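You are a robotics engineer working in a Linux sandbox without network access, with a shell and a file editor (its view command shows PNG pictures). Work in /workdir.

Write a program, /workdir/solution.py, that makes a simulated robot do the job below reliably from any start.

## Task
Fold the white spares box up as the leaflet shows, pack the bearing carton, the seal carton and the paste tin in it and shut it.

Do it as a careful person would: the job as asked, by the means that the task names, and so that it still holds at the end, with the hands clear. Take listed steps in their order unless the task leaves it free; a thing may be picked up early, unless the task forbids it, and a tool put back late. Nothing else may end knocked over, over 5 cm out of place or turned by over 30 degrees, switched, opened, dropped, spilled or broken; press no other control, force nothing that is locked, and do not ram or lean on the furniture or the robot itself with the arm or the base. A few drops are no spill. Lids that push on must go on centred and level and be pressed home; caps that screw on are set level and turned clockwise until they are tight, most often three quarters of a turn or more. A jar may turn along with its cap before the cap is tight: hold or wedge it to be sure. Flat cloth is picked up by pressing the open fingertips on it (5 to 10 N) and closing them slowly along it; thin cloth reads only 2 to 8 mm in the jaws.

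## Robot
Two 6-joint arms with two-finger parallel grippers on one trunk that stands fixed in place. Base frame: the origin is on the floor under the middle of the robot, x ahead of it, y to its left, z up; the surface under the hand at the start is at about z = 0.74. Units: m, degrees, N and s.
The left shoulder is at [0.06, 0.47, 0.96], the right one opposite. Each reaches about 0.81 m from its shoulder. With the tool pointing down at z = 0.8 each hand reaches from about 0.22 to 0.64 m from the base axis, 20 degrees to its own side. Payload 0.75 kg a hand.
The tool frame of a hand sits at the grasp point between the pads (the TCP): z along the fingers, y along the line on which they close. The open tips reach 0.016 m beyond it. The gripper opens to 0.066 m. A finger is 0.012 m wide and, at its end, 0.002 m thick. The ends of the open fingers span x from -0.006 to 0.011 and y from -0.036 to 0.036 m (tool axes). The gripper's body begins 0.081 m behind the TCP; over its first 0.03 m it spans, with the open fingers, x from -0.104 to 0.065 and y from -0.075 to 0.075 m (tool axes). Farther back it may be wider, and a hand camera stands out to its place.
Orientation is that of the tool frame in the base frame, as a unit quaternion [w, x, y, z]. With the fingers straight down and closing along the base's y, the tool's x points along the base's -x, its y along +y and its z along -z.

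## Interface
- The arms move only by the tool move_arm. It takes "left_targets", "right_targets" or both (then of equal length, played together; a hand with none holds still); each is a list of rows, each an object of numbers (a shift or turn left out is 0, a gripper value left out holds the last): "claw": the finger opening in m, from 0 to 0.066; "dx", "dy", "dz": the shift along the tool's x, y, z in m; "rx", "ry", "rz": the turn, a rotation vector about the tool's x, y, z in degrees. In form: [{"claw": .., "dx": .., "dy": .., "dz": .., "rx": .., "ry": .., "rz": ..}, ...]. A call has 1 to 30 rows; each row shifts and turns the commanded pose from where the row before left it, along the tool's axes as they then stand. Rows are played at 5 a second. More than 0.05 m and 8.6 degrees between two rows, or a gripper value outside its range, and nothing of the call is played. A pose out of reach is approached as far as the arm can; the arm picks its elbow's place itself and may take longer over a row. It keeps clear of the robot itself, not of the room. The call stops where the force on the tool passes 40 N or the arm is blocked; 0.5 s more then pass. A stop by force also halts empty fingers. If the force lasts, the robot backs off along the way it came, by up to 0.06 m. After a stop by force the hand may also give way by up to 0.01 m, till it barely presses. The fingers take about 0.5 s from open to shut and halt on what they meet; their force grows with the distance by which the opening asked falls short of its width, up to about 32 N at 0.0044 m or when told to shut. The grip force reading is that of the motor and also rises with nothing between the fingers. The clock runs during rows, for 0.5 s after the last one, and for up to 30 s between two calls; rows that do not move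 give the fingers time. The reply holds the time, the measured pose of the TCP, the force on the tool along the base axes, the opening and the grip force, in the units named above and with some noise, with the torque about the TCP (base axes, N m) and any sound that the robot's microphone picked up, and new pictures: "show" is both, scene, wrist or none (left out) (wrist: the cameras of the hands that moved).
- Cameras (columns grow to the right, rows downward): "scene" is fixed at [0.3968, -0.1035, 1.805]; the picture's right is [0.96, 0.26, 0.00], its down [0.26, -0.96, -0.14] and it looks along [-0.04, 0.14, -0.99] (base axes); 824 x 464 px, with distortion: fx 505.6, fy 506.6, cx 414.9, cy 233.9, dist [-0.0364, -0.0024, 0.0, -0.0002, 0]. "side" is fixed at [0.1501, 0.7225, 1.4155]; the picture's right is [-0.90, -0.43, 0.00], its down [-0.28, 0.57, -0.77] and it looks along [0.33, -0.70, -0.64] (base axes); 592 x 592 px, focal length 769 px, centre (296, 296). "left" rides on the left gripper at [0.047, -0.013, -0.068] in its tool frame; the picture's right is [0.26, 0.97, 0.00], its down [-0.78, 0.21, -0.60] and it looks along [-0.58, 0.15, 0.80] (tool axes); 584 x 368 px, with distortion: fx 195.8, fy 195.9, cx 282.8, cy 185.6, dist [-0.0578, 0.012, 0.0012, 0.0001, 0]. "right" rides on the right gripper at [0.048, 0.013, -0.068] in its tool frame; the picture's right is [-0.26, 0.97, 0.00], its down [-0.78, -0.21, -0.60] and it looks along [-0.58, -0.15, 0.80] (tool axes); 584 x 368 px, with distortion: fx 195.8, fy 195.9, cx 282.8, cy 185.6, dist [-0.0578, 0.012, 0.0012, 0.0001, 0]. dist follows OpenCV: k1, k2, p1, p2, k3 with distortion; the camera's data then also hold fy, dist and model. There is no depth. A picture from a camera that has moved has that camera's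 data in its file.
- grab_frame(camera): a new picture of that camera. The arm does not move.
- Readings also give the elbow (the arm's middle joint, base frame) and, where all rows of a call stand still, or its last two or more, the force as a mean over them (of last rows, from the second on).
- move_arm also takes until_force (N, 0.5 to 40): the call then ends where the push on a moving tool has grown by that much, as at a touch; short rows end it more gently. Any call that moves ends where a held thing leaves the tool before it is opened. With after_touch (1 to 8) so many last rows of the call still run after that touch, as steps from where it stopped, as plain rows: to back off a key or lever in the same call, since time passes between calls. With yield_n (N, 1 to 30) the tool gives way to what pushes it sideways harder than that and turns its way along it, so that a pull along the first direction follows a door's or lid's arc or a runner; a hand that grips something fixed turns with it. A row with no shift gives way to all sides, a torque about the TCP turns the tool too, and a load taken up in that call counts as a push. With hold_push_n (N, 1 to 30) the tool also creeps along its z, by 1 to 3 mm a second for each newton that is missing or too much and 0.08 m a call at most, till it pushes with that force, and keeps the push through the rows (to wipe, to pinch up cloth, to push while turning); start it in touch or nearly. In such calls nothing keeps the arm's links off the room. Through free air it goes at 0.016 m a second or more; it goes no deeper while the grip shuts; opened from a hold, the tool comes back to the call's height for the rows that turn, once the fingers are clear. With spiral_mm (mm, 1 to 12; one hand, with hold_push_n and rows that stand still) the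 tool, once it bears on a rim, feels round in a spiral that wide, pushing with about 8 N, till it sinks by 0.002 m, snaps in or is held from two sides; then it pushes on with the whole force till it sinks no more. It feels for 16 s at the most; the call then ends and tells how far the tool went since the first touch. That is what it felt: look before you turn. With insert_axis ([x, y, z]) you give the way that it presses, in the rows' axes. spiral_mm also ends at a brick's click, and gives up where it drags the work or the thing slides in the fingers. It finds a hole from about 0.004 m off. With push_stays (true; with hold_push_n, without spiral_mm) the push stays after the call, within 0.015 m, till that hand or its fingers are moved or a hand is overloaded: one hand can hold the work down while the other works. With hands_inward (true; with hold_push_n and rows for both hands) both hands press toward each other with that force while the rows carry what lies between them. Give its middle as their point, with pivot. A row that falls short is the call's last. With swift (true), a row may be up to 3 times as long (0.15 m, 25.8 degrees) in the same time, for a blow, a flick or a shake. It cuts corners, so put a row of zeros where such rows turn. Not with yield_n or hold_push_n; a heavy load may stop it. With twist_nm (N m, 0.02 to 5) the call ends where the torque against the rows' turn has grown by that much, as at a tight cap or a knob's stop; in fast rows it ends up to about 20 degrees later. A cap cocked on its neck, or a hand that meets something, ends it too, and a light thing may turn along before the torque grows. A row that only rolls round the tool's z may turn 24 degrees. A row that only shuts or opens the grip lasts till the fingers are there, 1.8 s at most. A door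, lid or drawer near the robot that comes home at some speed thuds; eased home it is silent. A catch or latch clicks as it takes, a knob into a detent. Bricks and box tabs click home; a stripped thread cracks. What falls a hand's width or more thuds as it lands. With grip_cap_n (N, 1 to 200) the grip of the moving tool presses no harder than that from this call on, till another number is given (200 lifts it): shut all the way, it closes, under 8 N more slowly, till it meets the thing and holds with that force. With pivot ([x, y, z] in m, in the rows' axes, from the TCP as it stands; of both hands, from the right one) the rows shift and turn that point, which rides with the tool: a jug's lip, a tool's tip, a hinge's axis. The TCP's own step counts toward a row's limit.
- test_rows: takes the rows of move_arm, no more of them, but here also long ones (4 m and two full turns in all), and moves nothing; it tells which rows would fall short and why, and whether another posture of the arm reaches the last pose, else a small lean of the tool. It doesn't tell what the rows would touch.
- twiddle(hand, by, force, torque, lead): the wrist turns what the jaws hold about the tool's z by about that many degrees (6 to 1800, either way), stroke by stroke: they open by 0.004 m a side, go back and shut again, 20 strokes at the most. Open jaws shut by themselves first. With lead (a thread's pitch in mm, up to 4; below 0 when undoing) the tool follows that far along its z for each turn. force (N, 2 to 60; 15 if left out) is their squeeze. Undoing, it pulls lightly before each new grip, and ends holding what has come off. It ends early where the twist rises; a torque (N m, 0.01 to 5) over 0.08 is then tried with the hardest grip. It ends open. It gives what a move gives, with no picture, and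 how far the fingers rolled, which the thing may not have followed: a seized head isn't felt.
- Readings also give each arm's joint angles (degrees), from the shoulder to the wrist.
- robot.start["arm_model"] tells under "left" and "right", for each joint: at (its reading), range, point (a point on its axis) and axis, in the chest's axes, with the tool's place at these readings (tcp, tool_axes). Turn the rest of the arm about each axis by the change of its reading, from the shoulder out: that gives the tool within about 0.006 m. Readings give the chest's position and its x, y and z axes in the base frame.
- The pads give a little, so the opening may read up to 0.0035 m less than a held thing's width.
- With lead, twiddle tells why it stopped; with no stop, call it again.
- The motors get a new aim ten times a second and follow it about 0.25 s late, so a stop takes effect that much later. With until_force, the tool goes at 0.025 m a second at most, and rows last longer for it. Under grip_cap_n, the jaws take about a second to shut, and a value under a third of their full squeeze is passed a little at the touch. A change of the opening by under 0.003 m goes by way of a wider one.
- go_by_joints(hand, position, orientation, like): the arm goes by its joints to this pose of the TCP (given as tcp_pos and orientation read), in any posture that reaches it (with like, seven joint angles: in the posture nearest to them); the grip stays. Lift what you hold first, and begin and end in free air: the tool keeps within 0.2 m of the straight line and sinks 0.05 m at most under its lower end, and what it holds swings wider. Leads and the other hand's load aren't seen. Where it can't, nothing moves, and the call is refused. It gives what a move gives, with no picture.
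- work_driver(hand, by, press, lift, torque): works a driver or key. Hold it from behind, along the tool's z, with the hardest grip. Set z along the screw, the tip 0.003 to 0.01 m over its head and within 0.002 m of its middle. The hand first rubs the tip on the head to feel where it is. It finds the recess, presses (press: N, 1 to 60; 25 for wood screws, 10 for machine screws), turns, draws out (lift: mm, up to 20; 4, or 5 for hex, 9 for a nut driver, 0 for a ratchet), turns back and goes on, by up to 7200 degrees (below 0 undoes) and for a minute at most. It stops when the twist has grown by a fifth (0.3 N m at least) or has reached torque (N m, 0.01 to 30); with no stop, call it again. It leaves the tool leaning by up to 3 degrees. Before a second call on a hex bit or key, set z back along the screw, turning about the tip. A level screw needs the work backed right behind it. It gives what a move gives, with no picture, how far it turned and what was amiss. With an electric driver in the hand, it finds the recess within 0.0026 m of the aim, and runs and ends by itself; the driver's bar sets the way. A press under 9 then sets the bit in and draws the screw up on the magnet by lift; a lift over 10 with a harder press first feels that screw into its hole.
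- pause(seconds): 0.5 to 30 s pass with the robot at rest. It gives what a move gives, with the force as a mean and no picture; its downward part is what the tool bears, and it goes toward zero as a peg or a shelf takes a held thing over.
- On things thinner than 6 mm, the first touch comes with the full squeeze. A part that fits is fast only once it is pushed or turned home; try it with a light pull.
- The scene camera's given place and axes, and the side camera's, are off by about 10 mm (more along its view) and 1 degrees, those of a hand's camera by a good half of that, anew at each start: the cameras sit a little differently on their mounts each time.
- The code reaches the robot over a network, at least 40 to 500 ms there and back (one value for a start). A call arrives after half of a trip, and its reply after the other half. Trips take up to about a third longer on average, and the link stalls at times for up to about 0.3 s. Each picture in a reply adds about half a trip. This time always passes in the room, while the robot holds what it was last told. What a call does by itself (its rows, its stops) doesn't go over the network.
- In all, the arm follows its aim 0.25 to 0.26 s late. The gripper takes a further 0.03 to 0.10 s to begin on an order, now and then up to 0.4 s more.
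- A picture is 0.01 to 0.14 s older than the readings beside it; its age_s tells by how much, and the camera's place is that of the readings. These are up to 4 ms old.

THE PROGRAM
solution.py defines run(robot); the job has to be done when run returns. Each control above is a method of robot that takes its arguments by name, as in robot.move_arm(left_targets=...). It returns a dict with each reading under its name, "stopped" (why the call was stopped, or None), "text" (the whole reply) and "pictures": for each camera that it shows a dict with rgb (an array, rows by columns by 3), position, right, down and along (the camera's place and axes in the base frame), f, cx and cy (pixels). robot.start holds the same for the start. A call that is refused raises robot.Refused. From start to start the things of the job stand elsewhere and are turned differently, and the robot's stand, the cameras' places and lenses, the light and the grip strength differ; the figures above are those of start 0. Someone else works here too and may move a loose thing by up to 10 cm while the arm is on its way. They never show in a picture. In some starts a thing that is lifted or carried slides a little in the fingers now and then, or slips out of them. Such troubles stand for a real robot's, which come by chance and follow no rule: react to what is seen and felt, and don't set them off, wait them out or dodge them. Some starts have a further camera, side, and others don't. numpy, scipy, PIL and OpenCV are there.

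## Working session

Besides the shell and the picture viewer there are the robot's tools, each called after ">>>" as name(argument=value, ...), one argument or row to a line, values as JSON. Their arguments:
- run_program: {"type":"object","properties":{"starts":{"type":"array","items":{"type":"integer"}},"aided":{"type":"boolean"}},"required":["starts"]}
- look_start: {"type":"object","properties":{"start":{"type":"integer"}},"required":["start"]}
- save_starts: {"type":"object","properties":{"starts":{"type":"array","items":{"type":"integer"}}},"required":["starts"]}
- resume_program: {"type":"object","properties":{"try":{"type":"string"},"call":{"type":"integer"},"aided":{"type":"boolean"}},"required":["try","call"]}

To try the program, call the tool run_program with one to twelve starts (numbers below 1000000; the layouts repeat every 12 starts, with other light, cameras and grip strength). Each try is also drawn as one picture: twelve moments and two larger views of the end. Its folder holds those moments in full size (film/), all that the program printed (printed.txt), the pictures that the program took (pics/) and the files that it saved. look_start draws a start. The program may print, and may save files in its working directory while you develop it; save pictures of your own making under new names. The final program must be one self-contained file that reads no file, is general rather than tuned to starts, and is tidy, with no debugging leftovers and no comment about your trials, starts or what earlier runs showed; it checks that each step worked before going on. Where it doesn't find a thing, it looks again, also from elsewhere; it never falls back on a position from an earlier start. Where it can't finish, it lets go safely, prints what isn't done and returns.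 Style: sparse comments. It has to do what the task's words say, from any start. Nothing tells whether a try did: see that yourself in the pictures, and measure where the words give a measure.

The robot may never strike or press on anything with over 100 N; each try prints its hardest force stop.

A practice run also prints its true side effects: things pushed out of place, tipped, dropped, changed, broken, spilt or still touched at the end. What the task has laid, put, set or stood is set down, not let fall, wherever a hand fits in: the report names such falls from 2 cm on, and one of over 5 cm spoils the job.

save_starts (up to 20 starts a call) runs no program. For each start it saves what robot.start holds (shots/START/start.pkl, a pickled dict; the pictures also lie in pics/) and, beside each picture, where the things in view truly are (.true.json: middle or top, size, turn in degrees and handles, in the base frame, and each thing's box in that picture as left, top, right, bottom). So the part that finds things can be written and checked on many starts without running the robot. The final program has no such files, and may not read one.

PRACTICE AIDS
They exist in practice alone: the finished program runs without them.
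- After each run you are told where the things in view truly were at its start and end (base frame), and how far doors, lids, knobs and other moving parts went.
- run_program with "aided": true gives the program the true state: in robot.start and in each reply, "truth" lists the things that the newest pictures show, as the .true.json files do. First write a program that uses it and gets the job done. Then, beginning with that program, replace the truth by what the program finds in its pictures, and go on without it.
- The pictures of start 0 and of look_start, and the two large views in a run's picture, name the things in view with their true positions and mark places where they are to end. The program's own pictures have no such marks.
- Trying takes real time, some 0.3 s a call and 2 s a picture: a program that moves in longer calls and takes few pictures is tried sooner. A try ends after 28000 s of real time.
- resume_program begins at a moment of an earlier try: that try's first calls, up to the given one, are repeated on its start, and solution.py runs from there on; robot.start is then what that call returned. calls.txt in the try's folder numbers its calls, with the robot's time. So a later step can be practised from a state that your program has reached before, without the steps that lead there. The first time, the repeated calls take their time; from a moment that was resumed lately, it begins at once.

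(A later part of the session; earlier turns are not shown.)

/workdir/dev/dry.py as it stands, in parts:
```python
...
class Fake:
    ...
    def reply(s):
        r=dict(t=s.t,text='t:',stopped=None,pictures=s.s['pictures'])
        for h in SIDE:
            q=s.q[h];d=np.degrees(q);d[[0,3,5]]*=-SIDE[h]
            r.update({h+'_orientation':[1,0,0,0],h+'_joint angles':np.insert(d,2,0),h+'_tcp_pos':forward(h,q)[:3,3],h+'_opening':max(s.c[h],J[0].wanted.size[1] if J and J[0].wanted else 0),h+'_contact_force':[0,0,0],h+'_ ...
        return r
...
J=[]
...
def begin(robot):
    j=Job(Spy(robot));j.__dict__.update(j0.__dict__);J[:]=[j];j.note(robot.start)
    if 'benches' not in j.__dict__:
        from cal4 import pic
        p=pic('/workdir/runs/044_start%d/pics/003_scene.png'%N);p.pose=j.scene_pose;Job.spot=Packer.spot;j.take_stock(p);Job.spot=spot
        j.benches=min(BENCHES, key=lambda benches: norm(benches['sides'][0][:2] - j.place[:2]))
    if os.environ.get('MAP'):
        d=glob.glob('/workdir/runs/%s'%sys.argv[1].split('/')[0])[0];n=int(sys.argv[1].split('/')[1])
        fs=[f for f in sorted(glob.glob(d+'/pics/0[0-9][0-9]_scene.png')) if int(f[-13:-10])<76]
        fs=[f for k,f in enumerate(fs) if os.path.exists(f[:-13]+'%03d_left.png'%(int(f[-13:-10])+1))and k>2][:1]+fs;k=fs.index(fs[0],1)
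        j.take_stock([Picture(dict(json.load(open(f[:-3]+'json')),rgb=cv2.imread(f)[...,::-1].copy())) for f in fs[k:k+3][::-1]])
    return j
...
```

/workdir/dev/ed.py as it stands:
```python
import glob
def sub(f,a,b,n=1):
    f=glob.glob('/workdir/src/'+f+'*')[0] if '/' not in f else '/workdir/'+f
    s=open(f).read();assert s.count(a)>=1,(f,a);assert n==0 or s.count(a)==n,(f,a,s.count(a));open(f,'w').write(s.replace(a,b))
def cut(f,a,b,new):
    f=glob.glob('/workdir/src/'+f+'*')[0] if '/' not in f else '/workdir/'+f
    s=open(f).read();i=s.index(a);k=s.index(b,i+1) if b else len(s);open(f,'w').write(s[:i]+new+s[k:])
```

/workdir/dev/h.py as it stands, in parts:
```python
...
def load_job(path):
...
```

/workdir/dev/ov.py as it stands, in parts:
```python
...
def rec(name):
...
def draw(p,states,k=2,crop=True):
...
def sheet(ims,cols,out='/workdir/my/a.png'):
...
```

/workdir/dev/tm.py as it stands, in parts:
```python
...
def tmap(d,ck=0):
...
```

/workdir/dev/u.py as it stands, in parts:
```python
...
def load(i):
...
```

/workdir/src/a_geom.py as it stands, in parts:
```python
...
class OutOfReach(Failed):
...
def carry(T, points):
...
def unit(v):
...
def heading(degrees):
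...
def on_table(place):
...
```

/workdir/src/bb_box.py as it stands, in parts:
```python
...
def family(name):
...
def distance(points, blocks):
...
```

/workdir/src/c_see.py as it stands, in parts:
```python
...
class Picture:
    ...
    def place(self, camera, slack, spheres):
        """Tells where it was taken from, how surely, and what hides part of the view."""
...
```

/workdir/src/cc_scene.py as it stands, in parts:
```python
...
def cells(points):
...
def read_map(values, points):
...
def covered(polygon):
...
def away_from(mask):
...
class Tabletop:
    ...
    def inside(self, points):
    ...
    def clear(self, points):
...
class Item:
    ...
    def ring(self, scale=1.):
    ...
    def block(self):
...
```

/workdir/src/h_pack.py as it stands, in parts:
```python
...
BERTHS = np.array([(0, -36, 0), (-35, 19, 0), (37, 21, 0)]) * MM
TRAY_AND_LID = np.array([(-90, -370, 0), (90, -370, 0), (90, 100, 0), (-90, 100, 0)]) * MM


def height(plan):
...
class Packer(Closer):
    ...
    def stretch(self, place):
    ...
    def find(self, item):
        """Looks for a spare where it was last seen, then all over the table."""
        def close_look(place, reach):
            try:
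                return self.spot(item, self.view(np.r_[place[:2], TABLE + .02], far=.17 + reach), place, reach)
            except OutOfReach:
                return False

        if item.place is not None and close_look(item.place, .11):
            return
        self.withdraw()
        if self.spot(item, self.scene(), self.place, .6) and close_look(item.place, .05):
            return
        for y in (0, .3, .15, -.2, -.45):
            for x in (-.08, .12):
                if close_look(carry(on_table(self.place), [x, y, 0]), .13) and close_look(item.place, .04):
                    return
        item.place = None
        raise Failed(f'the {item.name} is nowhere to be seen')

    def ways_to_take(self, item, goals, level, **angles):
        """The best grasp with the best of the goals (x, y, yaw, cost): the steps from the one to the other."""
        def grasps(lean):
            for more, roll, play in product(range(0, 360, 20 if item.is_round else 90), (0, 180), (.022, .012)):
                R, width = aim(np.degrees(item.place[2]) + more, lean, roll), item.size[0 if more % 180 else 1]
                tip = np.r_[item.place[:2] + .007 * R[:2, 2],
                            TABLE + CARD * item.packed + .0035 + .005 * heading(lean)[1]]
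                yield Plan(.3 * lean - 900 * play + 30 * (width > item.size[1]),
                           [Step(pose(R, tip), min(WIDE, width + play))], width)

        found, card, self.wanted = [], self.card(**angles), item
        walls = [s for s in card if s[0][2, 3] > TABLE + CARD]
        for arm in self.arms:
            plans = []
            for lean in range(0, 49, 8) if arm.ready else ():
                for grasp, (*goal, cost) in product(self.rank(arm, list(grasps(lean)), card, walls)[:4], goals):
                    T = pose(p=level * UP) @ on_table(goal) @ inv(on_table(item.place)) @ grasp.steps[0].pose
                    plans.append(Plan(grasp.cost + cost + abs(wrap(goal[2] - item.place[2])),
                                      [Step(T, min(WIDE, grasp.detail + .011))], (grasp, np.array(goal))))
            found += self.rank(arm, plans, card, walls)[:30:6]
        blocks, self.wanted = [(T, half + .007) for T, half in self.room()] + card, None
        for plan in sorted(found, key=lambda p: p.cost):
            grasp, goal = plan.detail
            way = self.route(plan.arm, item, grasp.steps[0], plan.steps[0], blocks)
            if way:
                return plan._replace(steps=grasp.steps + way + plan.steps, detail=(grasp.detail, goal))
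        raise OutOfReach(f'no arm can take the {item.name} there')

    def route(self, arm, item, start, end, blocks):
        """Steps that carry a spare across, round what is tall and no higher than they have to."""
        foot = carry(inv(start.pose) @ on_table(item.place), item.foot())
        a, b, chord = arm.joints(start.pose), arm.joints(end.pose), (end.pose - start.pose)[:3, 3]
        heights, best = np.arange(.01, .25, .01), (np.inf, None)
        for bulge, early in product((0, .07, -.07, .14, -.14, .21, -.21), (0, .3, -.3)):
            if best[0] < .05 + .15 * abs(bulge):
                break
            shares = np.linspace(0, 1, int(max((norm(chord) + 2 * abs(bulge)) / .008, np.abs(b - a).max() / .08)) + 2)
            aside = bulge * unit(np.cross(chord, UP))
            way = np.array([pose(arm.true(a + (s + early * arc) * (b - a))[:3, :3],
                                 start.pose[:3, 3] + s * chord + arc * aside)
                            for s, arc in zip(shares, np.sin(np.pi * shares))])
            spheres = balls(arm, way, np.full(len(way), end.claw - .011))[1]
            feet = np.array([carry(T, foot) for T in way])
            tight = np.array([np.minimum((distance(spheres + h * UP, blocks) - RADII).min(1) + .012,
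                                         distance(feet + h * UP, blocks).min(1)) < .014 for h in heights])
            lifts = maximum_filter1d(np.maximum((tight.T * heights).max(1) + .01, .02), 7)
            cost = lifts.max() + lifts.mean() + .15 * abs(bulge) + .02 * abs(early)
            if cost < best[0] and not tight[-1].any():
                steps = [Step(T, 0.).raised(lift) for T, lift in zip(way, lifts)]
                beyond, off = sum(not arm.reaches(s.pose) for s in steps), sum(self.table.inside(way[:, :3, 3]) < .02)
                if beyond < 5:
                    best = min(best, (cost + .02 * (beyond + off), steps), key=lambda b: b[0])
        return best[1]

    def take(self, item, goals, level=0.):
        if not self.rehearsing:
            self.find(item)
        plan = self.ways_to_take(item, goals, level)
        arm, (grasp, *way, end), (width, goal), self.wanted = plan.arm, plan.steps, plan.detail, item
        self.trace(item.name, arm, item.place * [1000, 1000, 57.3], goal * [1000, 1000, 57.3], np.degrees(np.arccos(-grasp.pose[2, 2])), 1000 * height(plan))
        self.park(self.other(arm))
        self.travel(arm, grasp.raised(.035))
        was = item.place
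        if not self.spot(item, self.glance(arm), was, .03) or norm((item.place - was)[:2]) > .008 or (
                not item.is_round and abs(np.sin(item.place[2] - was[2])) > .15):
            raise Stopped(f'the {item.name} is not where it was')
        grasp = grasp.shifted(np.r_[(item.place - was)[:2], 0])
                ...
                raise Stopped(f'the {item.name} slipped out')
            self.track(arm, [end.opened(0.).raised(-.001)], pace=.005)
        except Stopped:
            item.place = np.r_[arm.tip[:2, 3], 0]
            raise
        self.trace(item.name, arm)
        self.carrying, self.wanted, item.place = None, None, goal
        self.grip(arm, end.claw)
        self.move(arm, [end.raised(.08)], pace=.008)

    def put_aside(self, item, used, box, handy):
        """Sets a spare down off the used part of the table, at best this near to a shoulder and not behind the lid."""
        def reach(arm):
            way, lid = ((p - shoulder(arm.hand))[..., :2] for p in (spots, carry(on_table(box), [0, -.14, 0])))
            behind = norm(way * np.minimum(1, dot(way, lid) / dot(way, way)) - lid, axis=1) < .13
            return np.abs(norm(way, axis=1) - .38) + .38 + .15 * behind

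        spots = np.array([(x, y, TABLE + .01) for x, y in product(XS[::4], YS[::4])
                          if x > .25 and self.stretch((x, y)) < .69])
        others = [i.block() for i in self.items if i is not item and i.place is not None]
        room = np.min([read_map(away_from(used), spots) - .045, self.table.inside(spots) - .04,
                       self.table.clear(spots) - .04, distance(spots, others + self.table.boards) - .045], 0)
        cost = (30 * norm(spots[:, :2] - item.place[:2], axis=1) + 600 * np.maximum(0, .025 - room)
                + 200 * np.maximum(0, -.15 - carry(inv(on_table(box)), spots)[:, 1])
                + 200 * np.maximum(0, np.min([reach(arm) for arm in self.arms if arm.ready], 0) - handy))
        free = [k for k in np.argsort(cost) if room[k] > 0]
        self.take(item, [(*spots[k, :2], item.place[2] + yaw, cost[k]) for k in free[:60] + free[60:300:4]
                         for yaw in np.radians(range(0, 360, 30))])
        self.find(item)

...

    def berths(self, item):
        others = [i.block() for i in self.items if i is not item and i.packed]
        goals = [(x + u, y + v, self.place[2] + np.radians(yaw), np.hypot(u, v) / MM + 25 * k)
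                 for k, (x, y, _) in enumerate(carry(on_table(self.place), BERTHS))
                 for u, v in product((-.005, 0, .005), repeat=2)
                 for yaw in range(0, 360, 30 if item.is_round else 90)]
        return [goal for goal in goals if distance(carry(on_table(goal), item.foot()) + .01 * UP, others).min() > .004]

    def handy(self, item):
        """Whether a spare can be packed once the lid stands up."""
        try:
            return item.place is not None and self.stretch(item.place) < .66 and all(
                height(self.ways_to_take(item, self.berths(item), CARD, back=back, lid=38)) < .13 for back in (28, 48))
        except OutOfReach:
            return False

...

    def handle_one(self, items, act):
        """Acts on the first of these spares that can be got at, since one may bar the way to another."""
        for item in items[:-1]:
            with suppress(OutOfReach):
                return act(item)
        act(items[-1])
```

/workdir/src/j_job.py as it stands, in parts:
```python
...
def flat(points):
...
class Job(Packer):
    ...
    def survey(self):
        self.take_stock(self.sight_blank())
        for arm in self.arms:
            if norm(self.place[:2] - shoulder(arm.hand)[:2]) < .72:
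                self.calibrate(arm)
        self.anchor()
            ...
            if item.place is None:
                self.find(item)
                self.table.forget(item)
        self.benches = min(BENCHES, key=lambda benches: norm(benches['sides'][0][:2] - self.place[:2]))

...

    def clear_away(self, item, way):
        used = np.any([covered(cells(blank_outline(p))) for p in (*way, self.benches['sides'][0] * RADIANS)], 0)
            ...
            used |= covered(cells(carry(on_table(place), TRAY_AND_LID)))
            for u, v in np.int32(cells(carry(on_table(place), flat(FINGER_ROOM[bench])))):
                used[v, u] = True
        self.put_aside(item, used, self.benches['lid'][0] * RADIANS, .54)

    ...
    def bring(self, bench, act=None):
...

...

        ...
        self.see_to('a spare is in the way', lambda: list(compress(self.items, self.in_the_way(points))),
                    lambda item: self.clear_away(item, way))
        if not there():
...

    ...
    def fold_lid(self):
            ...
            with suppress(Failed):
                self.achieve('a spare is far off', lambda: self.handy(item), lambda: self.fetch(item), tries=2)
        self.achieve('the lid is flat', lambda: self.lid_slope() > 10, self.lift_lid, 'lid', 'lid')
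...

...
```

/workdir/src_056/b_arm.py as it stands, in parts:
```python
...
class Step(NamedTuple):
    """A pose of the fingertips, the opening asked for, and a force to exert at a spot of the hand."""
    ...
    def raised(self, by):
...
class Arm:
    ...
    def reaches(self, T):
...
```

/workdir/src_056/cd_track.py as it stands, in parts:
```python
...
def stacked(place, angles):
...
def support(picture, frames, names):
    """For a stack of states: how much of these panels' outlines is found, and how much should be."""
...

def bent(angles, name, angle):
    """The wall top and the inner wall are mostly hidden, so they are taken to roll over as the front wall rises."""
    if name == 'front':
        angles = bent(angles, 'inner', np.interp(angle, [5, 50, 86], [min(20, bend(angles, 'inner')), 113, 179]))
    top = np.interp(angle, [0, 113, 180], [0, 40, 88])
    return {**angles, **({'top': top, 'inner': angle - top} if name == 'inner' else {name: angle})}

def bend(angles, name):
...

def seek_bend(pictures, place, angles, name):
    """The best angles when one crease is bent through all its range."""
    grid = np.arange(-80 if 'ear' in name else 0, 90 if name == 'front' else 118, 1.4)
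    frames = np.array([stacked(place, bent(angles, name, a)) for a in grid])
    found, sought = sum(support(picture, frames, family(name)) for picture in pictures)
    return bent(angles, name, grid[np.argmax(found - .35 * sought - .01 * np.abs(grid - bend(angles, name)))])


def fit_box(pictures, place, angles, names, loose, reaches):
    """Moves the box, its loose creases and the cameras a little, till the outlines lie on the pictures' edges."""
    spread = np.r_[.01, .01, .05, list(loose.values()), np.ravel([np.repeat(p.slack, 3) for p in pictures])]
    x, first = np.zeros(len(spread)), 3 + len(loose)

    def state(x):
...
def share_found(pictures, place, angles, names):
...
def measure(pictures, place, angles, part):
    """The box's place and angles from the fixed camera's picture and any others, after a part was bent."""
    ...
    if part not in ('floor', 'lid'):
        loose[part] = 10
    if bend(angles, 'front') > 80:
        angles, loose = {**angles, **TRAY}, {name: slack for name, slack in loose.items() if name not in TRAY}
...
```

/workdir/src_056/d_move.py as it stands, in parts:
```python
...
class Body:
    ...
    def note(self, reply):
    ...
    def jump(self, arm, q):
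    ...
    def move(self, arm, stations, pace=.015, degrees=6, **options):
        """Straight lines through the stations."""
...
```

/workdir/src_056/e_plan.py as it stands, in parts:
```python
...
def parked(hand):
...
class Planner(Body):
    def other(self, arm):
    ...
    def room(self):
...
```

```bash
cd /workdir && grep -h LIMIT my/dry_104.txt my/dry_143.txt my/dry_155.txt | sed "s/'see_to', 'achieve', '<lambda>', 'handle_one', '<lambda>', //" | grep right | cut -c1-200; cat > dev/hm.py <<'EOF'
"""map of handy spots"""
from ov import *
from tm import tmap
import multiprocessing as mp
d=glob.glob('/workdir/runs/'+sys.argv[1])[0];j=load_job(sys.argv[1]+'/'+sys.argv[2]);j.rehearsing=False
j.place=j.benches['lid'][0]*RADIANS;j.angles.update(TRAY,**{'wing+':93,'wing-':93,'tuck':70,'back ear+':90,'back ear-':90})
for i in j.items: i.place=None;i.packed=False
used=away_from(covered(cells(carry(on_table(j.place),TRAY_AND_LID))))
spots=[p for p in (np.array([x,y,TABLE+.01]) for x,y in product(XS[::8],YS[::8])) if p[0]>.25 and j.stretch(p)<.69 and j.table.inside([p])[0]>.04 and read_map(used,[p])[0]>.045 and distance(p,j.table.boards)>.045]
def f(p):
    out=[]
    for k,yaws in ((2,[0]),(1,(0,45,90,135))):
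        it=j.items[k]
        for y in yaws:
            it.place=np.r_[p[:2],np.radians(y)]
            try: out.append(height(j.ways_to_take(it,j.berths(it)[::5],CARD,back=40,lid=36)))
            except OutOfReach: out.append(1)
        it.place=None
    return out
with mp.Pool(2) as P: R=P.map(f,spots)
im=cv2.resize(tmap(d)[::-1],None,fx=4,fy=4)
for p,r in zip(spots,R):
    c=cells(p)*4
    col=lambda h:(0,160,0) if h<.1 else (0,220,220) if h<.15 else (0,100,255) if h<1 else (0,0,160)
    for y,h in zip((0,45,90,135),r[1:]): cv2.line(im,tuple(np.int32(c-13*heading(y)).tolist()),tuple(np.int32(c+13*heading(y)).tolist()),col(h),2)
    cv2.circle(im,tuple(np.int32(c).tolist()),6,(255,255,255),-1);cv2.circle(im,tuple(np.int32(c).tolist()),5,col(r[0]),-1)
cv2.polylines(im,[np.int32(cells(carry(on_table(j.place),TRAY_AND_LID))*4)],True,(0,0,0),2)
cv2.imwrite('/workdir/my/hm%s.png'%sys.argv[3],im[::-1][600:1700,160:900])
EOF
time timeout 280 dev/py dev/hm.py 056_start104 1123 1; time timeout 280 dev/py dev/hm.py 056_start131 1115 2; python3 -c "
import cv2,numpy as np
cv2.imwrite('/workdir/my/a.png',np.hstack([cv2.imread('/workdir/my/hm%d.png'%k) for k in (1,2)]))"
```

```text
3 bearing carton R 464,10,234 640,-262,534 24 40: LIMIT right [ 65.9  70.9  29.   12.6  56.5 -21.6] ['clear_away', 'put_aside', 'take', 'travel', 'move', 'play', 'send']
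LIMIT right [ 65.8  72.4  28.1  12.8  53.1 -22. ] ['clear_away', 'put_aside', 'take', 'track', 'play', 'send']
LIMIT right [54.4 73.8 23.4  3.1 59.6  0.5] ['clear_away', 'put_aside', 'take', 'move', 'play', 'send']
LIMIT right [43.7 81.1 11.2 -5.8 64.5 22.2] ['clear_away', 'put_aside', 'take', 'move', 'play', 'send']
LIMIT right [43.6 81.1 11.2 -5.8 62.1 22.5] ['clear_away', 'put_aside', 'take', 'grip', 'send']
LIMIT right [42.6 63.6 11.2  5.1 92.2 -6.4] ['clear_away', 'put_aside', 'find', 'close_look', 'view', 'glance', 'play', 'send']
3 bearing carton R 490,32,209 624,-118,209 32 20: LIMIT right [70.9 76.6 11.2 -7.3 58.1 13.3] ['clear_away', 'put_aside', 'take', 'travel', 'swing', 'play', 'send']
LIMIT right [70.5 80.6 11.2 -7.2 52.3 13.9] ['clear_away', 'put_aside', 'take', 'track', 'play', 'send']
LIMIT right [70.7 81.4 11.2 -7.2 51.6 14. ] ['clear_away', 'put_aside', 'take', 'move', 'play', 'send']
LIMIT right [53.7 82.3 11.2  3.4 52.6 -7.2] ['clear_away', 'put_aside', 'take', 'move', 'play', 'send']
LIMIT right [52.3 82.3 11.2  4.2 50.5 -8.8] ['clear_away', 'put_aside', 'take', 'grip', 'send']
## fold_sides t=0 LIMIT right [ 45.8  54.   11.2   1.3 105.8 -78.3] ['clear_away', 'put_aside', 'take', 'find', 'close_look', 'view', 'travel', 'swing', 'play', 'send']
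3 bearing carton R 492,28,209 368,-582,239 32 40: LIMIT right [  68.9   72.9   11.2   -6.2   69.3 -146.2] ['clear_away', 'put_aside', 'take', 'travel', 'swing', 'play', 'send']
LIMIT right [  70.7   74.9   26.7   -8.4   45.3 -164.9] ['clear_away', 'put_aside', 'take', 'track', 'play', 'send']
LIMIT right [  70.5   75.4   25.3   -7.7   43.2 -165. ] ['clear_away', 'put_aside', 'take', 'grip', 'send']
real	4m40.031s
user	0m0.560s
sys	0m0.073s

real	4m40.022s
user	0m0.651s
sys	0m0.096s
[ WARN:0@0.029] global loadsave.cpp:275 findDecoder imread_('/workdir/my/hm1.png'): can't open/read file: check file path/integrity
[ WARN:0@0.029] global loadsave.cpp:275 findDecoder imread_('/workdir/my/hm2.png'): can't open/read file: check file path/integrity
Traceback (most recent call last):
  File "<string>", line 3, in <module>
    cv2.imwrite('/workdir/my/a.png',np.hstack([cv2.imread('/workdir/my/hm%d.png'%k) for k in (1,2)]))
    ~~~~~~~~~~~^^^^^^^^^^^^^^^^^^^^^^^^^^^^^^^^^^^^^^^^^^^^^^^^^^^^^^^^^^^^^^^^^^^^^^^^^^^^^^^^^^^^^^
cv2.error: OpenCV(4.12.0) :-1: error: (-5:Bad argument) in function 'imwrite'
> Overload resolution failed:
>  - img data type = object is not supported
>  - Expected Ptr<cv::UMat> for argument 'img'
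```

View /workdir/my/a.png

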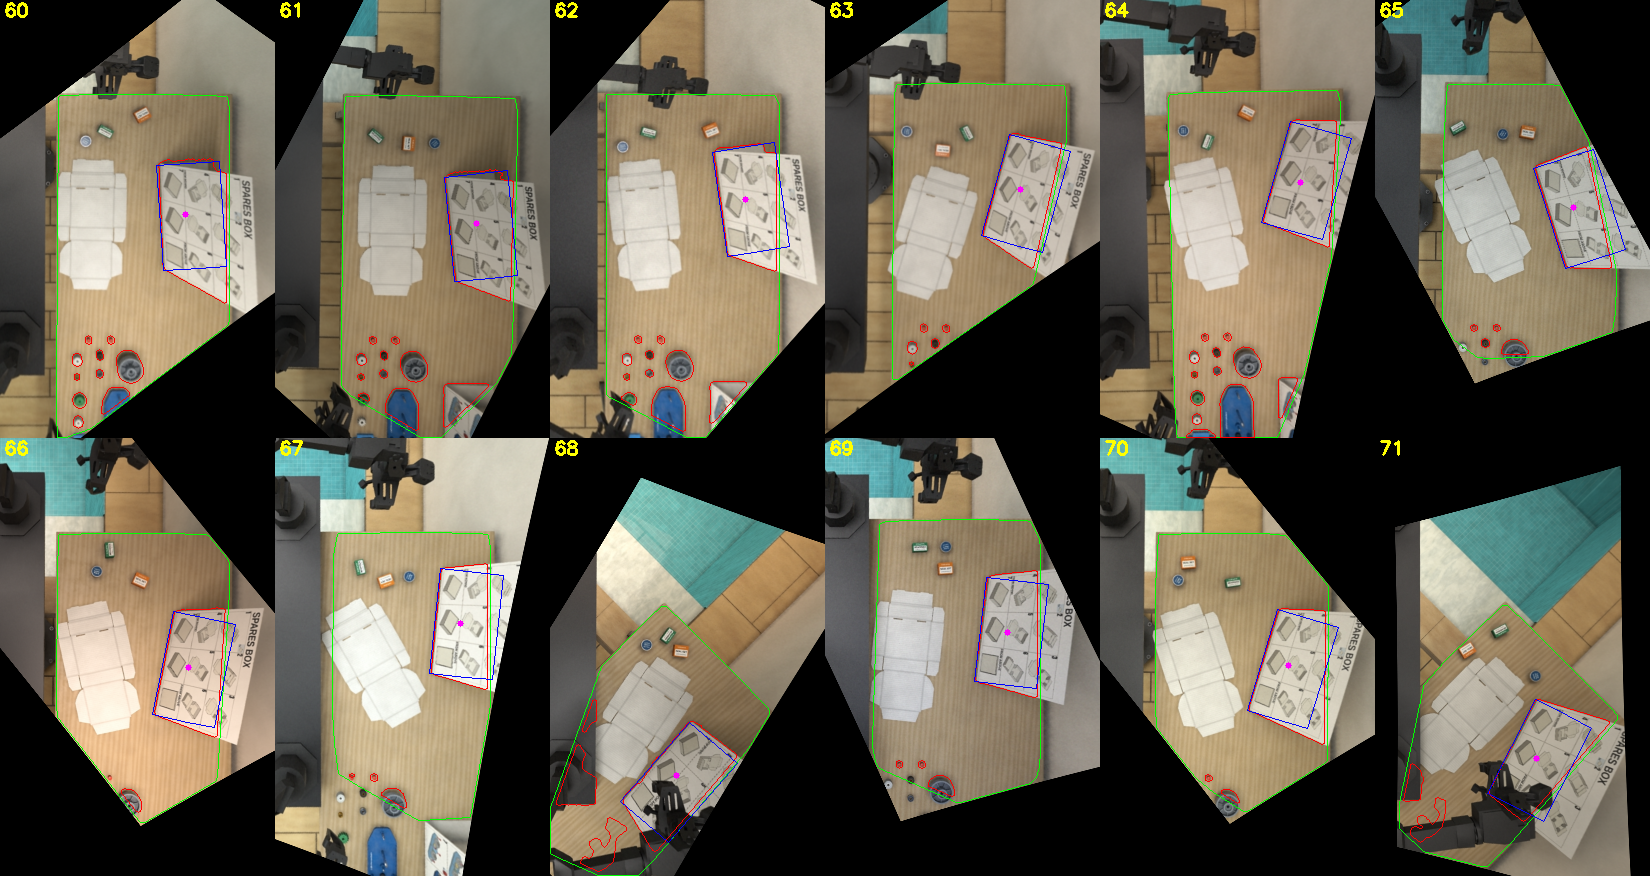

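```bash
cd /workdir && dev/py - <<'EOF'
from ed import *
sub('h_p',"""            if best[0] < .05 + .15 * abs(bulge):
                break
            shares = np.linspace(0, 1, int(max((norm(chord) + 2 * abs(bulge)) / .008, np.abs(b - a).max() / .08)) + 2)
            aside = bulge * unit(np.cross(chord, UP))
""","""            shares = np.linspace(0, 1, int(max((norm(chord) + 2 * abs(bulge)) / .012, np.abs(b - a).max() / .12)) + 2)
            aside = bulge * unit(np.cross(chord, UP) + 1e-9)
""")
cut('h_p',"            lifts = maximum_filter1d(","        return best[1]","""            lifts = maximum_filter1d(np.maximum((tight.T * heights).max(1) + .01, .02), 5)
            if lifts.max() < best[0] and not tight[-1].any():
                steps = [Step(T, 0.).raised(lift) for T, lift in zip(way, lifts)]
                beyond, off = sum(not arm.reaches(s.pose) for s in steps), sum(self.table.inside(way[:, :3, 3]) < .02)
                if beyond < 4:
                    best = min(best, (lifts.max() + .02 * (beyond + off), steps), key=lambda b: b[0])
            if best[0] < .085:
                break
""")
sub('h_p',"for T, half in self.room()] + card, None","for T, half in self.room()] + walls, None")
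sub('dev/dry.py',"J[:]=[j];j.note(robot.start)\n","J[:]=[j];j.note(robot.start)\n    for a in j.arms: j.jump(a,parked(a.hand))\n")
sub('dev/dry.py',"J[0].wanted.size[1] if J and J[0].wanted else 0","W[0] if J and J[0].wanted else 0")
sub('dev/dry.py',"J=[]\n","J=[];W=[0];_w=Job.ways_to_take\ndef w(j,*a,**k): p=_w(j,*a,**k);W[0]=p.detail[0];return p\nJob.ways_to_take=w\n")
EOF
sed -i "s/with mp.Pool(2) as P/print(len(spots),flush=True)\nwith mp.get_context('fork').Pool(2) as P/" dev/hm.py
time timeout 280 dev/py dev/hm.py 056_start104 1123 1; time timeout 280 dev/py dev/hm.py 056_start131 1115 2; python3 -c "
import cv2,numpy as np
cv2.imwrite('/workdir/my/a.png',np.hstack([cv2.imread('/workdir/my/hm%d.png'%k) for k in (1,2)]))" 2>&1 | tail -1
```

```text
110
133
ValueError: all the input arrays must have same number of dimensions, but the array at index 0 has 3 dimension(s) and the array at index 1 has 1 dimension(s)
real	3m59.021s
user	6m56.870s
sys	0m0.564s

real	4m40.016s
user	0m0.555s
sys	0m0.081s
```

View /workdir/my/hm1.png

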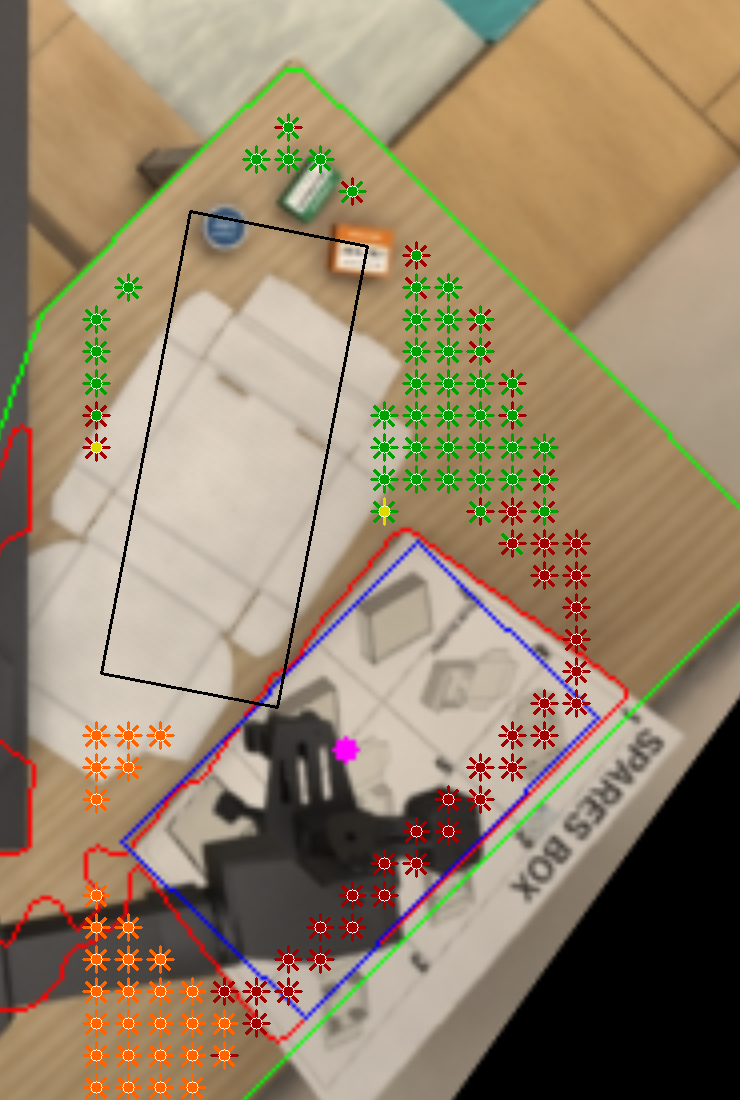

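```bash
cd /workdir && dev/py - <<'EOF'
from ed import *
sub('h_p',"""    def take(self, item, goals, level=0.):
        if not self.rehearsing:
            self.find(item)
        plan = self.ways_to_take(item, goals, level)
""","""    def take(self, item, plan):
""")
sub('h_p',"        self.move(arm, [end.raised(.08)], pace=.008)\n","        self.move(arm, [end.raised(.08)], pace=.008)\n        self.find(item)\n")
sub('h_p',"        if item.place is not None and close_look(item.place, .11):","        if item.place is not None and (self.rehearsing or close_look(item.place, .11)):")
cut('h_p',"    def put_aside(","    def berths(",'''    def put_aside(self, item, used, box, suits=lambda goal: True):
        """Sets a spare down off the used part of the table, at best within easy reach and not behind the lid."""
        spots = np.array([(x, y, TABLE + .01) for x, y in product(XS[::4], YS[::4])
                          if x > .25 and self.stretch((x, y)) < .69])
        others = [i.block() for i in self.items if i is not item and i.place is not None]
        room = np.min([read_map(away_from(used), spots) - .045, self.table.inside(spots) - .04,
                       self.table.clear(spots) - .04, distance(spots, others + self.table.boards) - .045], 0)
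        cost = (30 * norm(spots[:, :2] - item.place[:2], axis=1) + 600 * np.maximum(0, .025 - room)
                + 100 * np.maximum(0, -.15 - carry(inv(on_table(box)), spots)[:, 1])
                + [200 * max(0, abs(self.stretch(spot) - .42) - .12) for spot in spots])
        free = [k for k in np.argsort(cost) if room[k] > 0][:400]
        for first in range(0, len(free), 16):
            goals = [(*spots[k, :2], item.place[2] + yaw, cost[k]) for k in free[first:first + 16]
                     for yaw in np.radians(range(0, 360, 30))]
            plan = self.way_to_take(item, goals, 0)
            if plan and suits(plan.detail[1]):
                return self.take(item, plan)
        raise OutOfReach(f'no arm can move the {item.name}')

    def fetch(self, item):
        self.find(item)
        self.put_aside(item, covered(cells(carry(on_table(self.place), TRAY_AND_LID))), self.place,
                       lambda goal: self.handy(item, goal))

''')
cut('h_p',"    def handy(","    def handle_one(",'''    def handy(self, item, place):
        """Whether a spare can be packed from there once the lid stands up."""
        was, item.place = item.place, place
        plans = (self.way_to_take(item, self.berths(item), CARD, back=back, lid=36) for back in (46, 30))
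        handy = place is not None and self.stretch(place) < .66 and all(p and height(p) < .13 for p in plans)
        item.place = was
        return handy

    def pack(self, item):
        self.find(item)
        if not item.packed:
            plan = self.way_to_take(item, self.berths(item), CARD)
            self.take(item, plan) if plan else self.fetch(item)

''')
sub('h_p',"ways_to_take","way_to_take",0)
sub('h_p',"        raise OutOfReach(f'no arm can take the {item.name} there')\n","")
sub('h_p','''"""The best grasp with the best of the goals (x, y, yaw, cost): the steps from the one to the other."""''','''"""The steps, if there are any, from the best grasp to the best of the goals (x, y, yaw, cost)."""''')
sub('j_',"        self.put_aside(item, used, self.benches['lid'][0] * RADIANS, .54)","        self.find(item)\n        self.put_aside(item, used, self.benches['lid'][0] * RADIANS)")
sub('j_',"lambda: self.handy(item), lambda","lambda: self.handy(item, item.place), lambda")
sub('dev/dry.py',"ways_to_take","way_to_take",0)
sub('dev/dry.py',"J=[];W=[0];_w=Job.way_to_take\ndef w(j,*a,**k): p=_w(j,*a,**k);W[0]=p.detail[0];return p\nJob.way_to_take=w","J=[];W=[0];_w=Job.take\ndef w(j,i,p): W[0]=p.detail[0];return _w(j,i,p)\nJob.take=w")
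EOF
cat > dev/dryall <<'EOF'
#!/bin/bash
cd /workdir; run=$1; shift
printf '%s\n' "$@" | xargs -P2 -I{} bash -c "c=\$(ls runs/${run}_start{}/ck | head -1); MAP=$MAP timeout 400 dev/py dev/dry.py ${run}_start{}/\${c%.ck} > my/dry_{}.txt 2>&1"
for s in "$@"; do echo "== $s"; grep -E 'carton|tin|slide|TROUBLE|DONE|FAILED|CRASH|Error' my/dry_$s.txt | sed 's/ carton//;s/paste //;s/:.*=>.*//;s/LIMIT.*/LIMIT/;s/ Sn88.*//' | cut -c1-100 | tr '\n' ';'; echo; done
EOF
chmod +x dev/dryall; MAP=1 dev/dryall 056 104 116 164 152 119 143 155 131 128 140
```

```text
== 104
5 bearing R 464,10,234 640,-262,534 24 40;32 seal R 515,-50,-6 624,-182,-6 32 20;60 tin R 378,-26,0 608,-102,30 32 20;125 slide R 390,-170,-20;481 slide R 425,-120,-10;642 tin R 608,-102,30 256,-150,150 24 70;744 tin R 256,-150,150 419,-155,80 0 72;774 seal R 624,-182,-6 394,-95,-10 24 72;802 bearing R 640,-262,534 465,-106,170 16 82;DONE n=879 t=1761 real=46 cpu=46;
== 116
5 bearing R 465,10,234 640,-230,564 24 40;31 seal R 515,-52,-8 624,-150,23 32 20;56 tin R 377,-29,0 656,-294,330 40 40;122 slide R 390,-170,-20;471 slide R 425,-120,-10;631 tin R 656,-294,330 256,-118,540 32 80;659 seal R 624,-150,23 576,-166,83 32 20;759 tin R 256,-118,540 419,-155,230 8 72;786 seal R 576,-166,83 399,-95,-10 24 82;814 bearing R 640,-230,564 465,-106,170 24 73;DONE n=891 t=1751 real=50 cpu=51;
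== 164
5 bearing R 456,16,236 624,-278,506 24 40;32 seal R 508,-45,-5 624,-182,-5 32 20;60 tin R 370,-24,0 624,-102,300 32 20;126 slide R 390,-170,-26;475 slide R 425,-120,-10;635 tin R 624,-102,300 432,58,630 32 30;664 seal R 624,-182,-5 576,-182,-5 24 20;764 tin R 432,58,630 419,-155,110 24 82;794 seal R 576,-182,-5 389,-100,-10 16 72;822 bearing R 624,-278,506 465,-111,170 16 73;DONE n=899 t=1845 real=51 cpu=51;
== 152
5 bearing R 461,11,234 640,-262,534 24 40;32 seal R 513,-50,-6 624,-182,-6 32 20;60 tin R 376,-27,0 608,-102,30 32 20;123 slide R 390,-160,-20;472 slide R 425,-120,-10;634 tin R 608,-102,30 256,-150,150 24 70;661 seal R 624,-182,-6 576,-182,-6 24 20;762 tin R 256,-150,150 419,-155,80 0 72;792 seal R 576,-182,-6 394,-100,-10 16 72;820 bearing R 640,-262,534 465,-106,170 16 82;DONE n=897 t=1768 real=55 cpu=55;
== 119
5 seal R 355,-45,213 368,-598,213 0 20;91 slide R 370,-170,-26;271 TROUBLE an ear is not in (no arm can get at the back ear-) 0.00 ; => 370,-170,-26 ;277 slide R 395,-185,-26;317 slide R 375,-175,-26;359 bearing R 485,36,210 560,-262,240 32 50;508 slide R 425,-130,-10;668 TROUBLE a spare is far off (no arm can move the seal) 0.00 ; => 425,-130,-10 ;677 TROUBLE a spare is far off (no arm can move the seal) 0.00 ; => 425,-130,-10 ;759 tin R 623,-140,0 419,-165,260 24 72;786 seal R 368,-598,213 389,-110,170 0 172;817 bearing R 560,-262,240 465,-121,170 8 102;DONE n=894 t=1812 real=133 cpu=132;
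== 143
5 bearing R 490,32,209 368,-598,239 32 20;34 seal R 359,-47,213 416,-678,213 0 40;99 slide R 380,-160,-26;445 slide R 425,-130,-10;606 tin R 652,-191,0 560,-246,90 40 40;632 TROUBLE a spare is far off (no arm can move the seal) 0.00 ; => 425,-130,-10 ;641 TROUBLE a spare is far off (no arm can move the seal) 0.00 ; => 425,-130,-10 ;650 bearing R 368,-598,239 544,-326,239 0 60;750 tin R 560,-246,90 419,-165,110 0 72;778 seal R 416,-678,213 394,-105,170 0 211;810 bearing R 544,-326,239 465,-121,170 16 90;DONE n=888 t=1800 real=125 cpu=125;
== 155
5 bearing R 492,28,209 384,-598,239 32 20;33 seal R 361,-49,212 432,-694,242 0 80;99 slide R 380,-160,-26;446 slide R 425,-130,-10;606 seal R 432,-694,242 560,-246,242 0 70;634 bearing R 384,-598,239 256,-198,569 0 60;734 tin R 629,-149,0 419,-165,260 24 72;761 seal R 560,-246,242 389,-110,170 0 72;789 bearing R 256,-198,569 465,-121,170 0 72;DONE n=865 t=1768 real=43 cpu=44;
== 131
5 bearing R 499,23,209 368,-582,239 32 20;34 seal R 369,-52,213 400,-678,213 0 40;101 slide R 370,-160,-29;192 slide R 375,-185,-23;351 slide R 366,-160,-29;403 slide R 410,-140,-15;646 seal R 400,-678,213 544,-278,543 0 60;673 bearing R 368,-582,239 512,-374,239 0 20;770 tin R 633,-157,0 401,-175,255 24 72;798 seal R 544,-278,543 381,-113,165 0 72;825 bearing R 512,-374,239 451,-134,165 0 73;DONE n=901 t=1808 real=47 cpu=47;
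== 128
5 bearing R 460,11,234 640,-262,534 24 40;32 seal R 511,-49,-6 624,-182,-6 32 20;59 tin R 374,-26,0 608,-102,30 32 20;122 slide R 390,-160,-20;479 slide R 425,-120,-10;640 tin R 608,-102,30 256,-150,150 24 70;667 seal R 624,-182,-6 576,-182,-6 24 20;768 tin R 256,-150,150 419,-155,80 0 72;798 seal R 576,-182,-6 394,-100,-10 16 72;826 bearing R 640,-262,534 465,-106,170 16 82;DONE n=903 t=1802 real=42 cpu=43;
== 140
5 bearing R 461,12,234 640,-262,534 24 40;32 seal R 512,-49,-6 624,-182,-6 32 20;60 tin R 376,-26,0 608,-102,30 32 20;123 slide R 390,-160,-20;480 slide R 425,-120,-10;641 tin R 608,-102,30 256,-150,150 24 70;668 seal R 624,-182,-6 576,-182,-6 24 20;769 tin R 256,-150,150 419,-155,80 0 72;799 seal R 576,-182,-6 394,-100,-10 16 72;827 bearing R 640,-262,534 465,-106,170 16 82;DONE n=904 t=1807 real=47 cpu=47;
```

```bash
cd /workdir && dev/py - <<'EOF'
from ed import *
sub('h_p',"""        self.put_aside(item, covered(cells(carry(on_table(self.place), TRAY_AND_LID))), self.place,
                       lambda goal: self.handy(item, goal))
""","""        box, beyond = (covered(cells(carry(on_table(self.place), corners))) for corners in (TRAY_AND_LID, BEYOND_LID))
        self.put_aside(item, box | beyond, self.place, lambda goal: self.handy(item, goal))
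""")
sub('h_p',"""(-90, 100, 0)]) * MM
""","""(-90, 100, 0)]) * MM
BEYOND_LID = np.array([(-900, -900, 0), (900, -900, 0), (900, -330, 0), (-900, -330, 0)]) * MM
""")
sub('h_p',"""                + 100 * np.maximum(0, -.15 - carry(inv(on_table(box)), spots)[:, 1])
""","""                + 100 * np.maximum(0, -.15 - carry(inv(on_table(box)), spots)[:, 1]) + 40 * (np.abs(spots[:, 1]) > .65)
""")
EOF
MAP=1 dev/dryall 056 119 143 155 131; dev/py - <<'EOF'
from ov import *
ims=[]
for n in ('056_start128/0654','056_start128/0660','056_start116/0653'):
    import glob
    d,k=n.split('/');fs=sorted(glob.glob('/workdir/runs/%s/rec/*_loc.pk'%d));f=min(fs,key=lambda f:abs(int(os.path.basename(f)[:4])-int(k)));print(f)
    r=rec(f);ims+=[draw(p,[(r['true_place'],r['true_angles'])],1.31 if p.hand is None else 1) for p in r['pictures'][::len(r['pictures'])-1]]
sheet(ims,4)
EOF
```

```text
== 119
5 seal R 355,-45,213 368,-598,213 0 20;91 slide R 370,-170,-26;271 TROUBLE an ear is not in (no arm can get at the back ear-) 0.00 ; => 370,-170,-26 ;277 slide R 395,-185,-26;317 slide R 375,-175,-26;359 bearing R 485,36,210 560,-262,240 32 50;508 slide R 425,-130,-10;668 seal R 368,-598,213 480,58,213 40 80;774 tin R 623,-140,0 419,-165,260 24 72;801 seal R 480,58,213 389,-110,-10 32 83;831 bearing R 560,-262,240 465,-121,170 8 102;DONE n=908 t=1849 real=50 cpu=51;
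== 143
5 bearing R 490,32,209 368,-598,239 32 20;34 seal R 359,-47,213 272,-630,543 8 20;99 slide R 380,-160,-26;445 slide R 425,-130,-10;606 tin R 652,-191,0 560,-246,90 40 40;632 seal R 272,-630,543 528,-342,873 8 70;661 bearing R 368,-598,239 560,-166,539 8 70;763 tin R 560,-246,90 419,-165,110 0 72;791 seal R 528,-342,873 394,-105,170 0 131;820 bearing R 560,-166,539 465,-121,170 8 73;DONE n=896 t=1792 real=52 cpu=53;
== 155
5 bearing R 492,28,209 384,-598,239 32 20;33 seal R 361,-49,212 304,-598,212 8 20;98 slide R 380,-160,-26;445 slide R 425,-130,-10;605 seal R 304,-598,212 256,-198,212 8 60;632 bearing R 384,-598,239 560,-246,239 0 60;732 tin R 629,-149,0 419,-165,260 24 72;759 seal R 256,-198,212 389,-110,170 0 111;788 bearing R 560,-246,239 465,-121,170 0 101;DONE n=865 t=1753 real=33 cpu=34;
== 131
5 bearing R 499,23,209 368,-582,239 32 20;34 seal R 369,-52,213 608,-86,543 48 20;60 seal R 608,-86,543 608,-86,543 48 20;85 seal R 608,-86,543 608,-86,543 48 20;110 seal R 608,-86,543 608,-86,543 48 20;135 seal R 608,-86,543 608,-86,543 48 20;160 seal R 608,-86,543 608,-86,543 48 20;185 seal R 608,-86,543 608,-86,543 48 20;210 seal R 608,-86,543 608,-86,543 48 20;235 seal R 608,-86,543 608,-86,543 48 20;260 seal R 608,-86,543 608,-86,543 48 20;285 seal R 608,-86,543 608,-86,543 48 20;FAILED fold_sides: a spare is in the way n=307 t=460 real=6 cpu=7 ;
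/workdir/runs/056_start128/rec/0653_loc.pk
/workdir/runs/056_start128/rec/0663_loc.pk
/workdir/runs/056_start116/rec/0653_loc.pk
```

View /workdir/my/a.png

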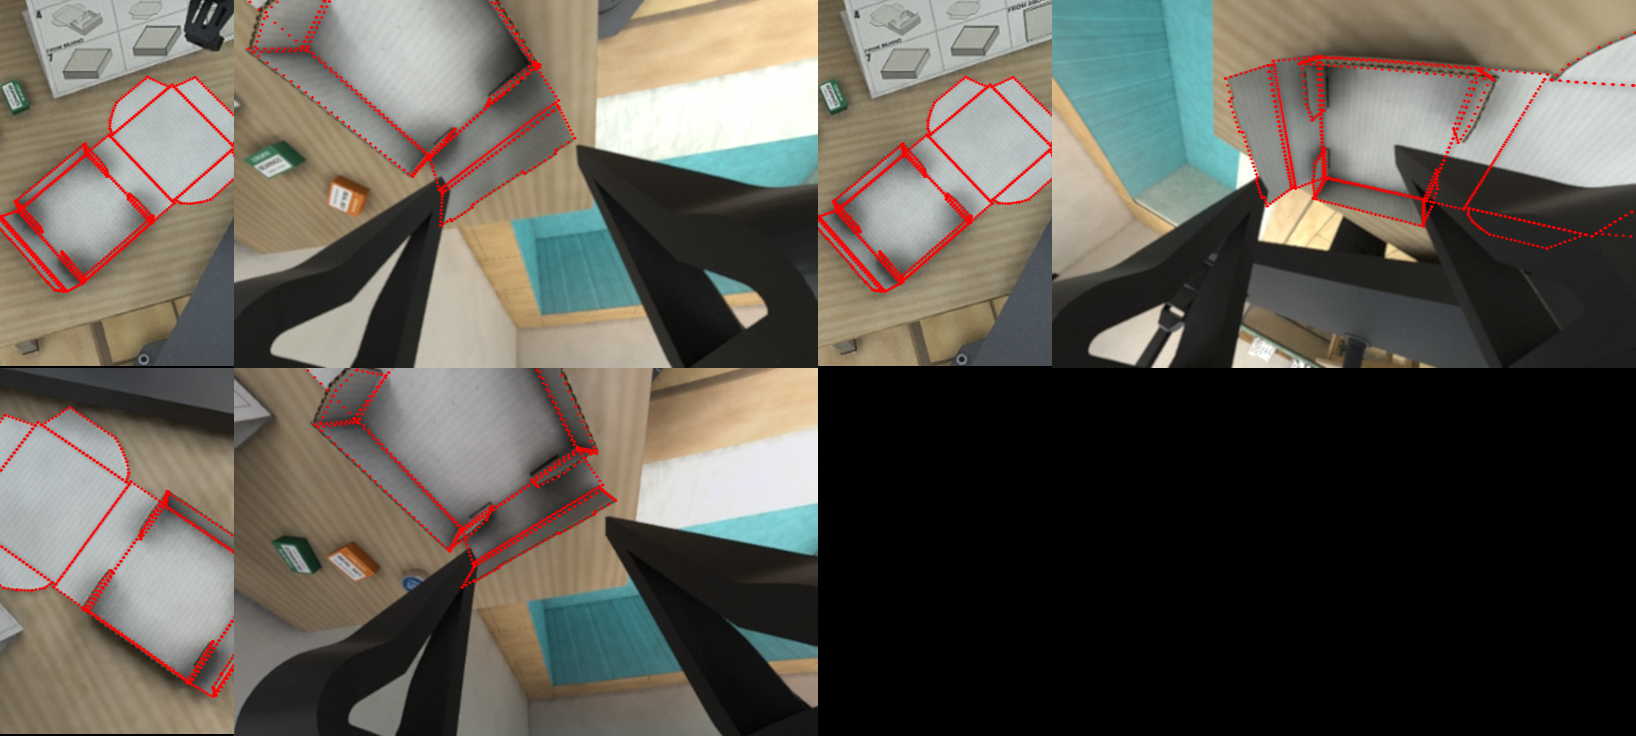

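```bash
cd /workdir && dev/py - <<'EOF'
from ed import *
cut('cd_',"def bent(angles, name, angle):","    top = np.interp(",'''def bent(angles, name, angle):
    """The creases on both sides of the wall top count as one."""
''')
cut('cd_',"def seek_bend(","def fit_box(",'''def seek_bend(pictures, place, angles, name):
    """The best angles when one crease is bent through all its range; the inner wall rolls in as the front rises."""
    states = [bent(angles, name, a) for a in np.arange(-80 if 'ear' in name else 0, 90 if name == 'front' else 118, 1.4)]
    if name == 'front':
        rolled = [min(20, bend(angles, 'inner')), 113, 179]
        states = ([bent(s, 'inner', np.interp(s[name], [5, 50, 86], rolled)) for s in states]
                  + [bent(s, 'inner', a) for s in states[:44:2] for a in range(5, 135, 8)])
    frames = np.array([stacked(place, state) for state in states])
    found, sought = sum(support(picture, frames, family(name)) for picture in pictures)
    return states[np.argmax(found - .35 * sought - [.01 * abs(bend(s, name) - bend(angles, name)) for s in states])]


''')
sub('cd_',"        loose[part] = 10\n","        loose.update({part: 10}, **({'inner': 10} if part == 'front' else {}))\n")
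sub('h_p',"read_map(away_from(used), spots) - .045, self","read_map(away_from(used), spots) - norm(item.ring()[0]) - .018, self")
sub('j_',"    def clear_away(self, item, way):","    def clear_away(self, item, way, points):")
sub('j_',"""            for u, v in np.int32(cells(carry(on_table(place), flat(FINGER_ROOM[bench])))):
                used[v, u] = True
""","""            points = np.r_[points, carry(on_table(place), flat(FINGER_ROOM[bench]))]
        used[tuple(np.int32(cells(points) + .5).T[::-1])] = True
""")
sub('j_',"self.clear_away(item, way))","self.clear_away(item, way, points))")
EOF
cat > dev/fr.py <<'EOF'
from ov import *
import multiprocessing as mp
fs=[f for f in sorted(glob.glob('/workdir/runs/0[45]*/rec/*_loc.pk'))]
def g(f):
    try: r=pickle.load(open(f,'rb'))
    except Exception: return
    if 'front' not in r['parts'][:1] or r['true_angles'] is None: return
    r=rec(f);t0=time.time();place,A=measure(r['pictures'],r['place'],r['angles'],'front');share,sought=share_found(r['pictures'],place,A,family('front'));T=r['true_angles']
    bad=abs(A['front']-T['front'])>6
    if bad or T['front']<80 or share*sought*(share>.4)<=8: return '%s n%d true F%.0f I%.0f got F%.0f I%.0f %.2f/%d %.1fs %s'%(f[14:-7].replace('_start','/').replace('/rec',''),len(r['pictures']),T['front'],bend(T,'inner'),A['front'],bend(A,'inner'),share,sought,time.time()-t0,'BAD'*bad)
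    return ''
with mp.get_context('fork').Pool(2) as P: R=[x for x in P.map(g,fs,20) if x is not None]
print(len(R));print('\n'.join(x for x in R if x))
EOF
time timeout 550 dev/py dev/fr.py
```

```text
multiprocessing.pool.RemoteTraceback: 
"""
Traceback (most recent call last):
  File "/workdir/dev/fr.py", line 10, in g
    if bad or T['front']<80 or share*sought*(share>.4)<=8: return '%s n%d true F%.0f I%.0f got F%.0f I%.0f %.2f/%d %.1fs %s'%(f[14:-7].replace('_start','/').replace('/rec',''),len(r['pictures']),T['front'],bend(T,'inner'),A['front'],bend(A,'inner'),share,sought,time.time()-t0,'BAD'*bad)
                                                                                                                                                                                                                                                                                     ~~~~~^~~~
TypeError: can't multiply sequence by non-int of type 'numpy.bool'
"""

The above exception was the direct cause of the following exception:

Traceback (most recent call last):
  File "/workdir/dev/fr.py", line 12, in <module>
    with mp.get_context('fork').Pool(2) as P: R=[x for x in P.map(g,fs,20) if x is not None]
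                                                            ~~~~~^^^^^^^^^
TypeError: can't multiply sequence by non-int of type 'numpy.bool'

real	0m35.464s
user	0m59.176s
sys	0m8.358s
```

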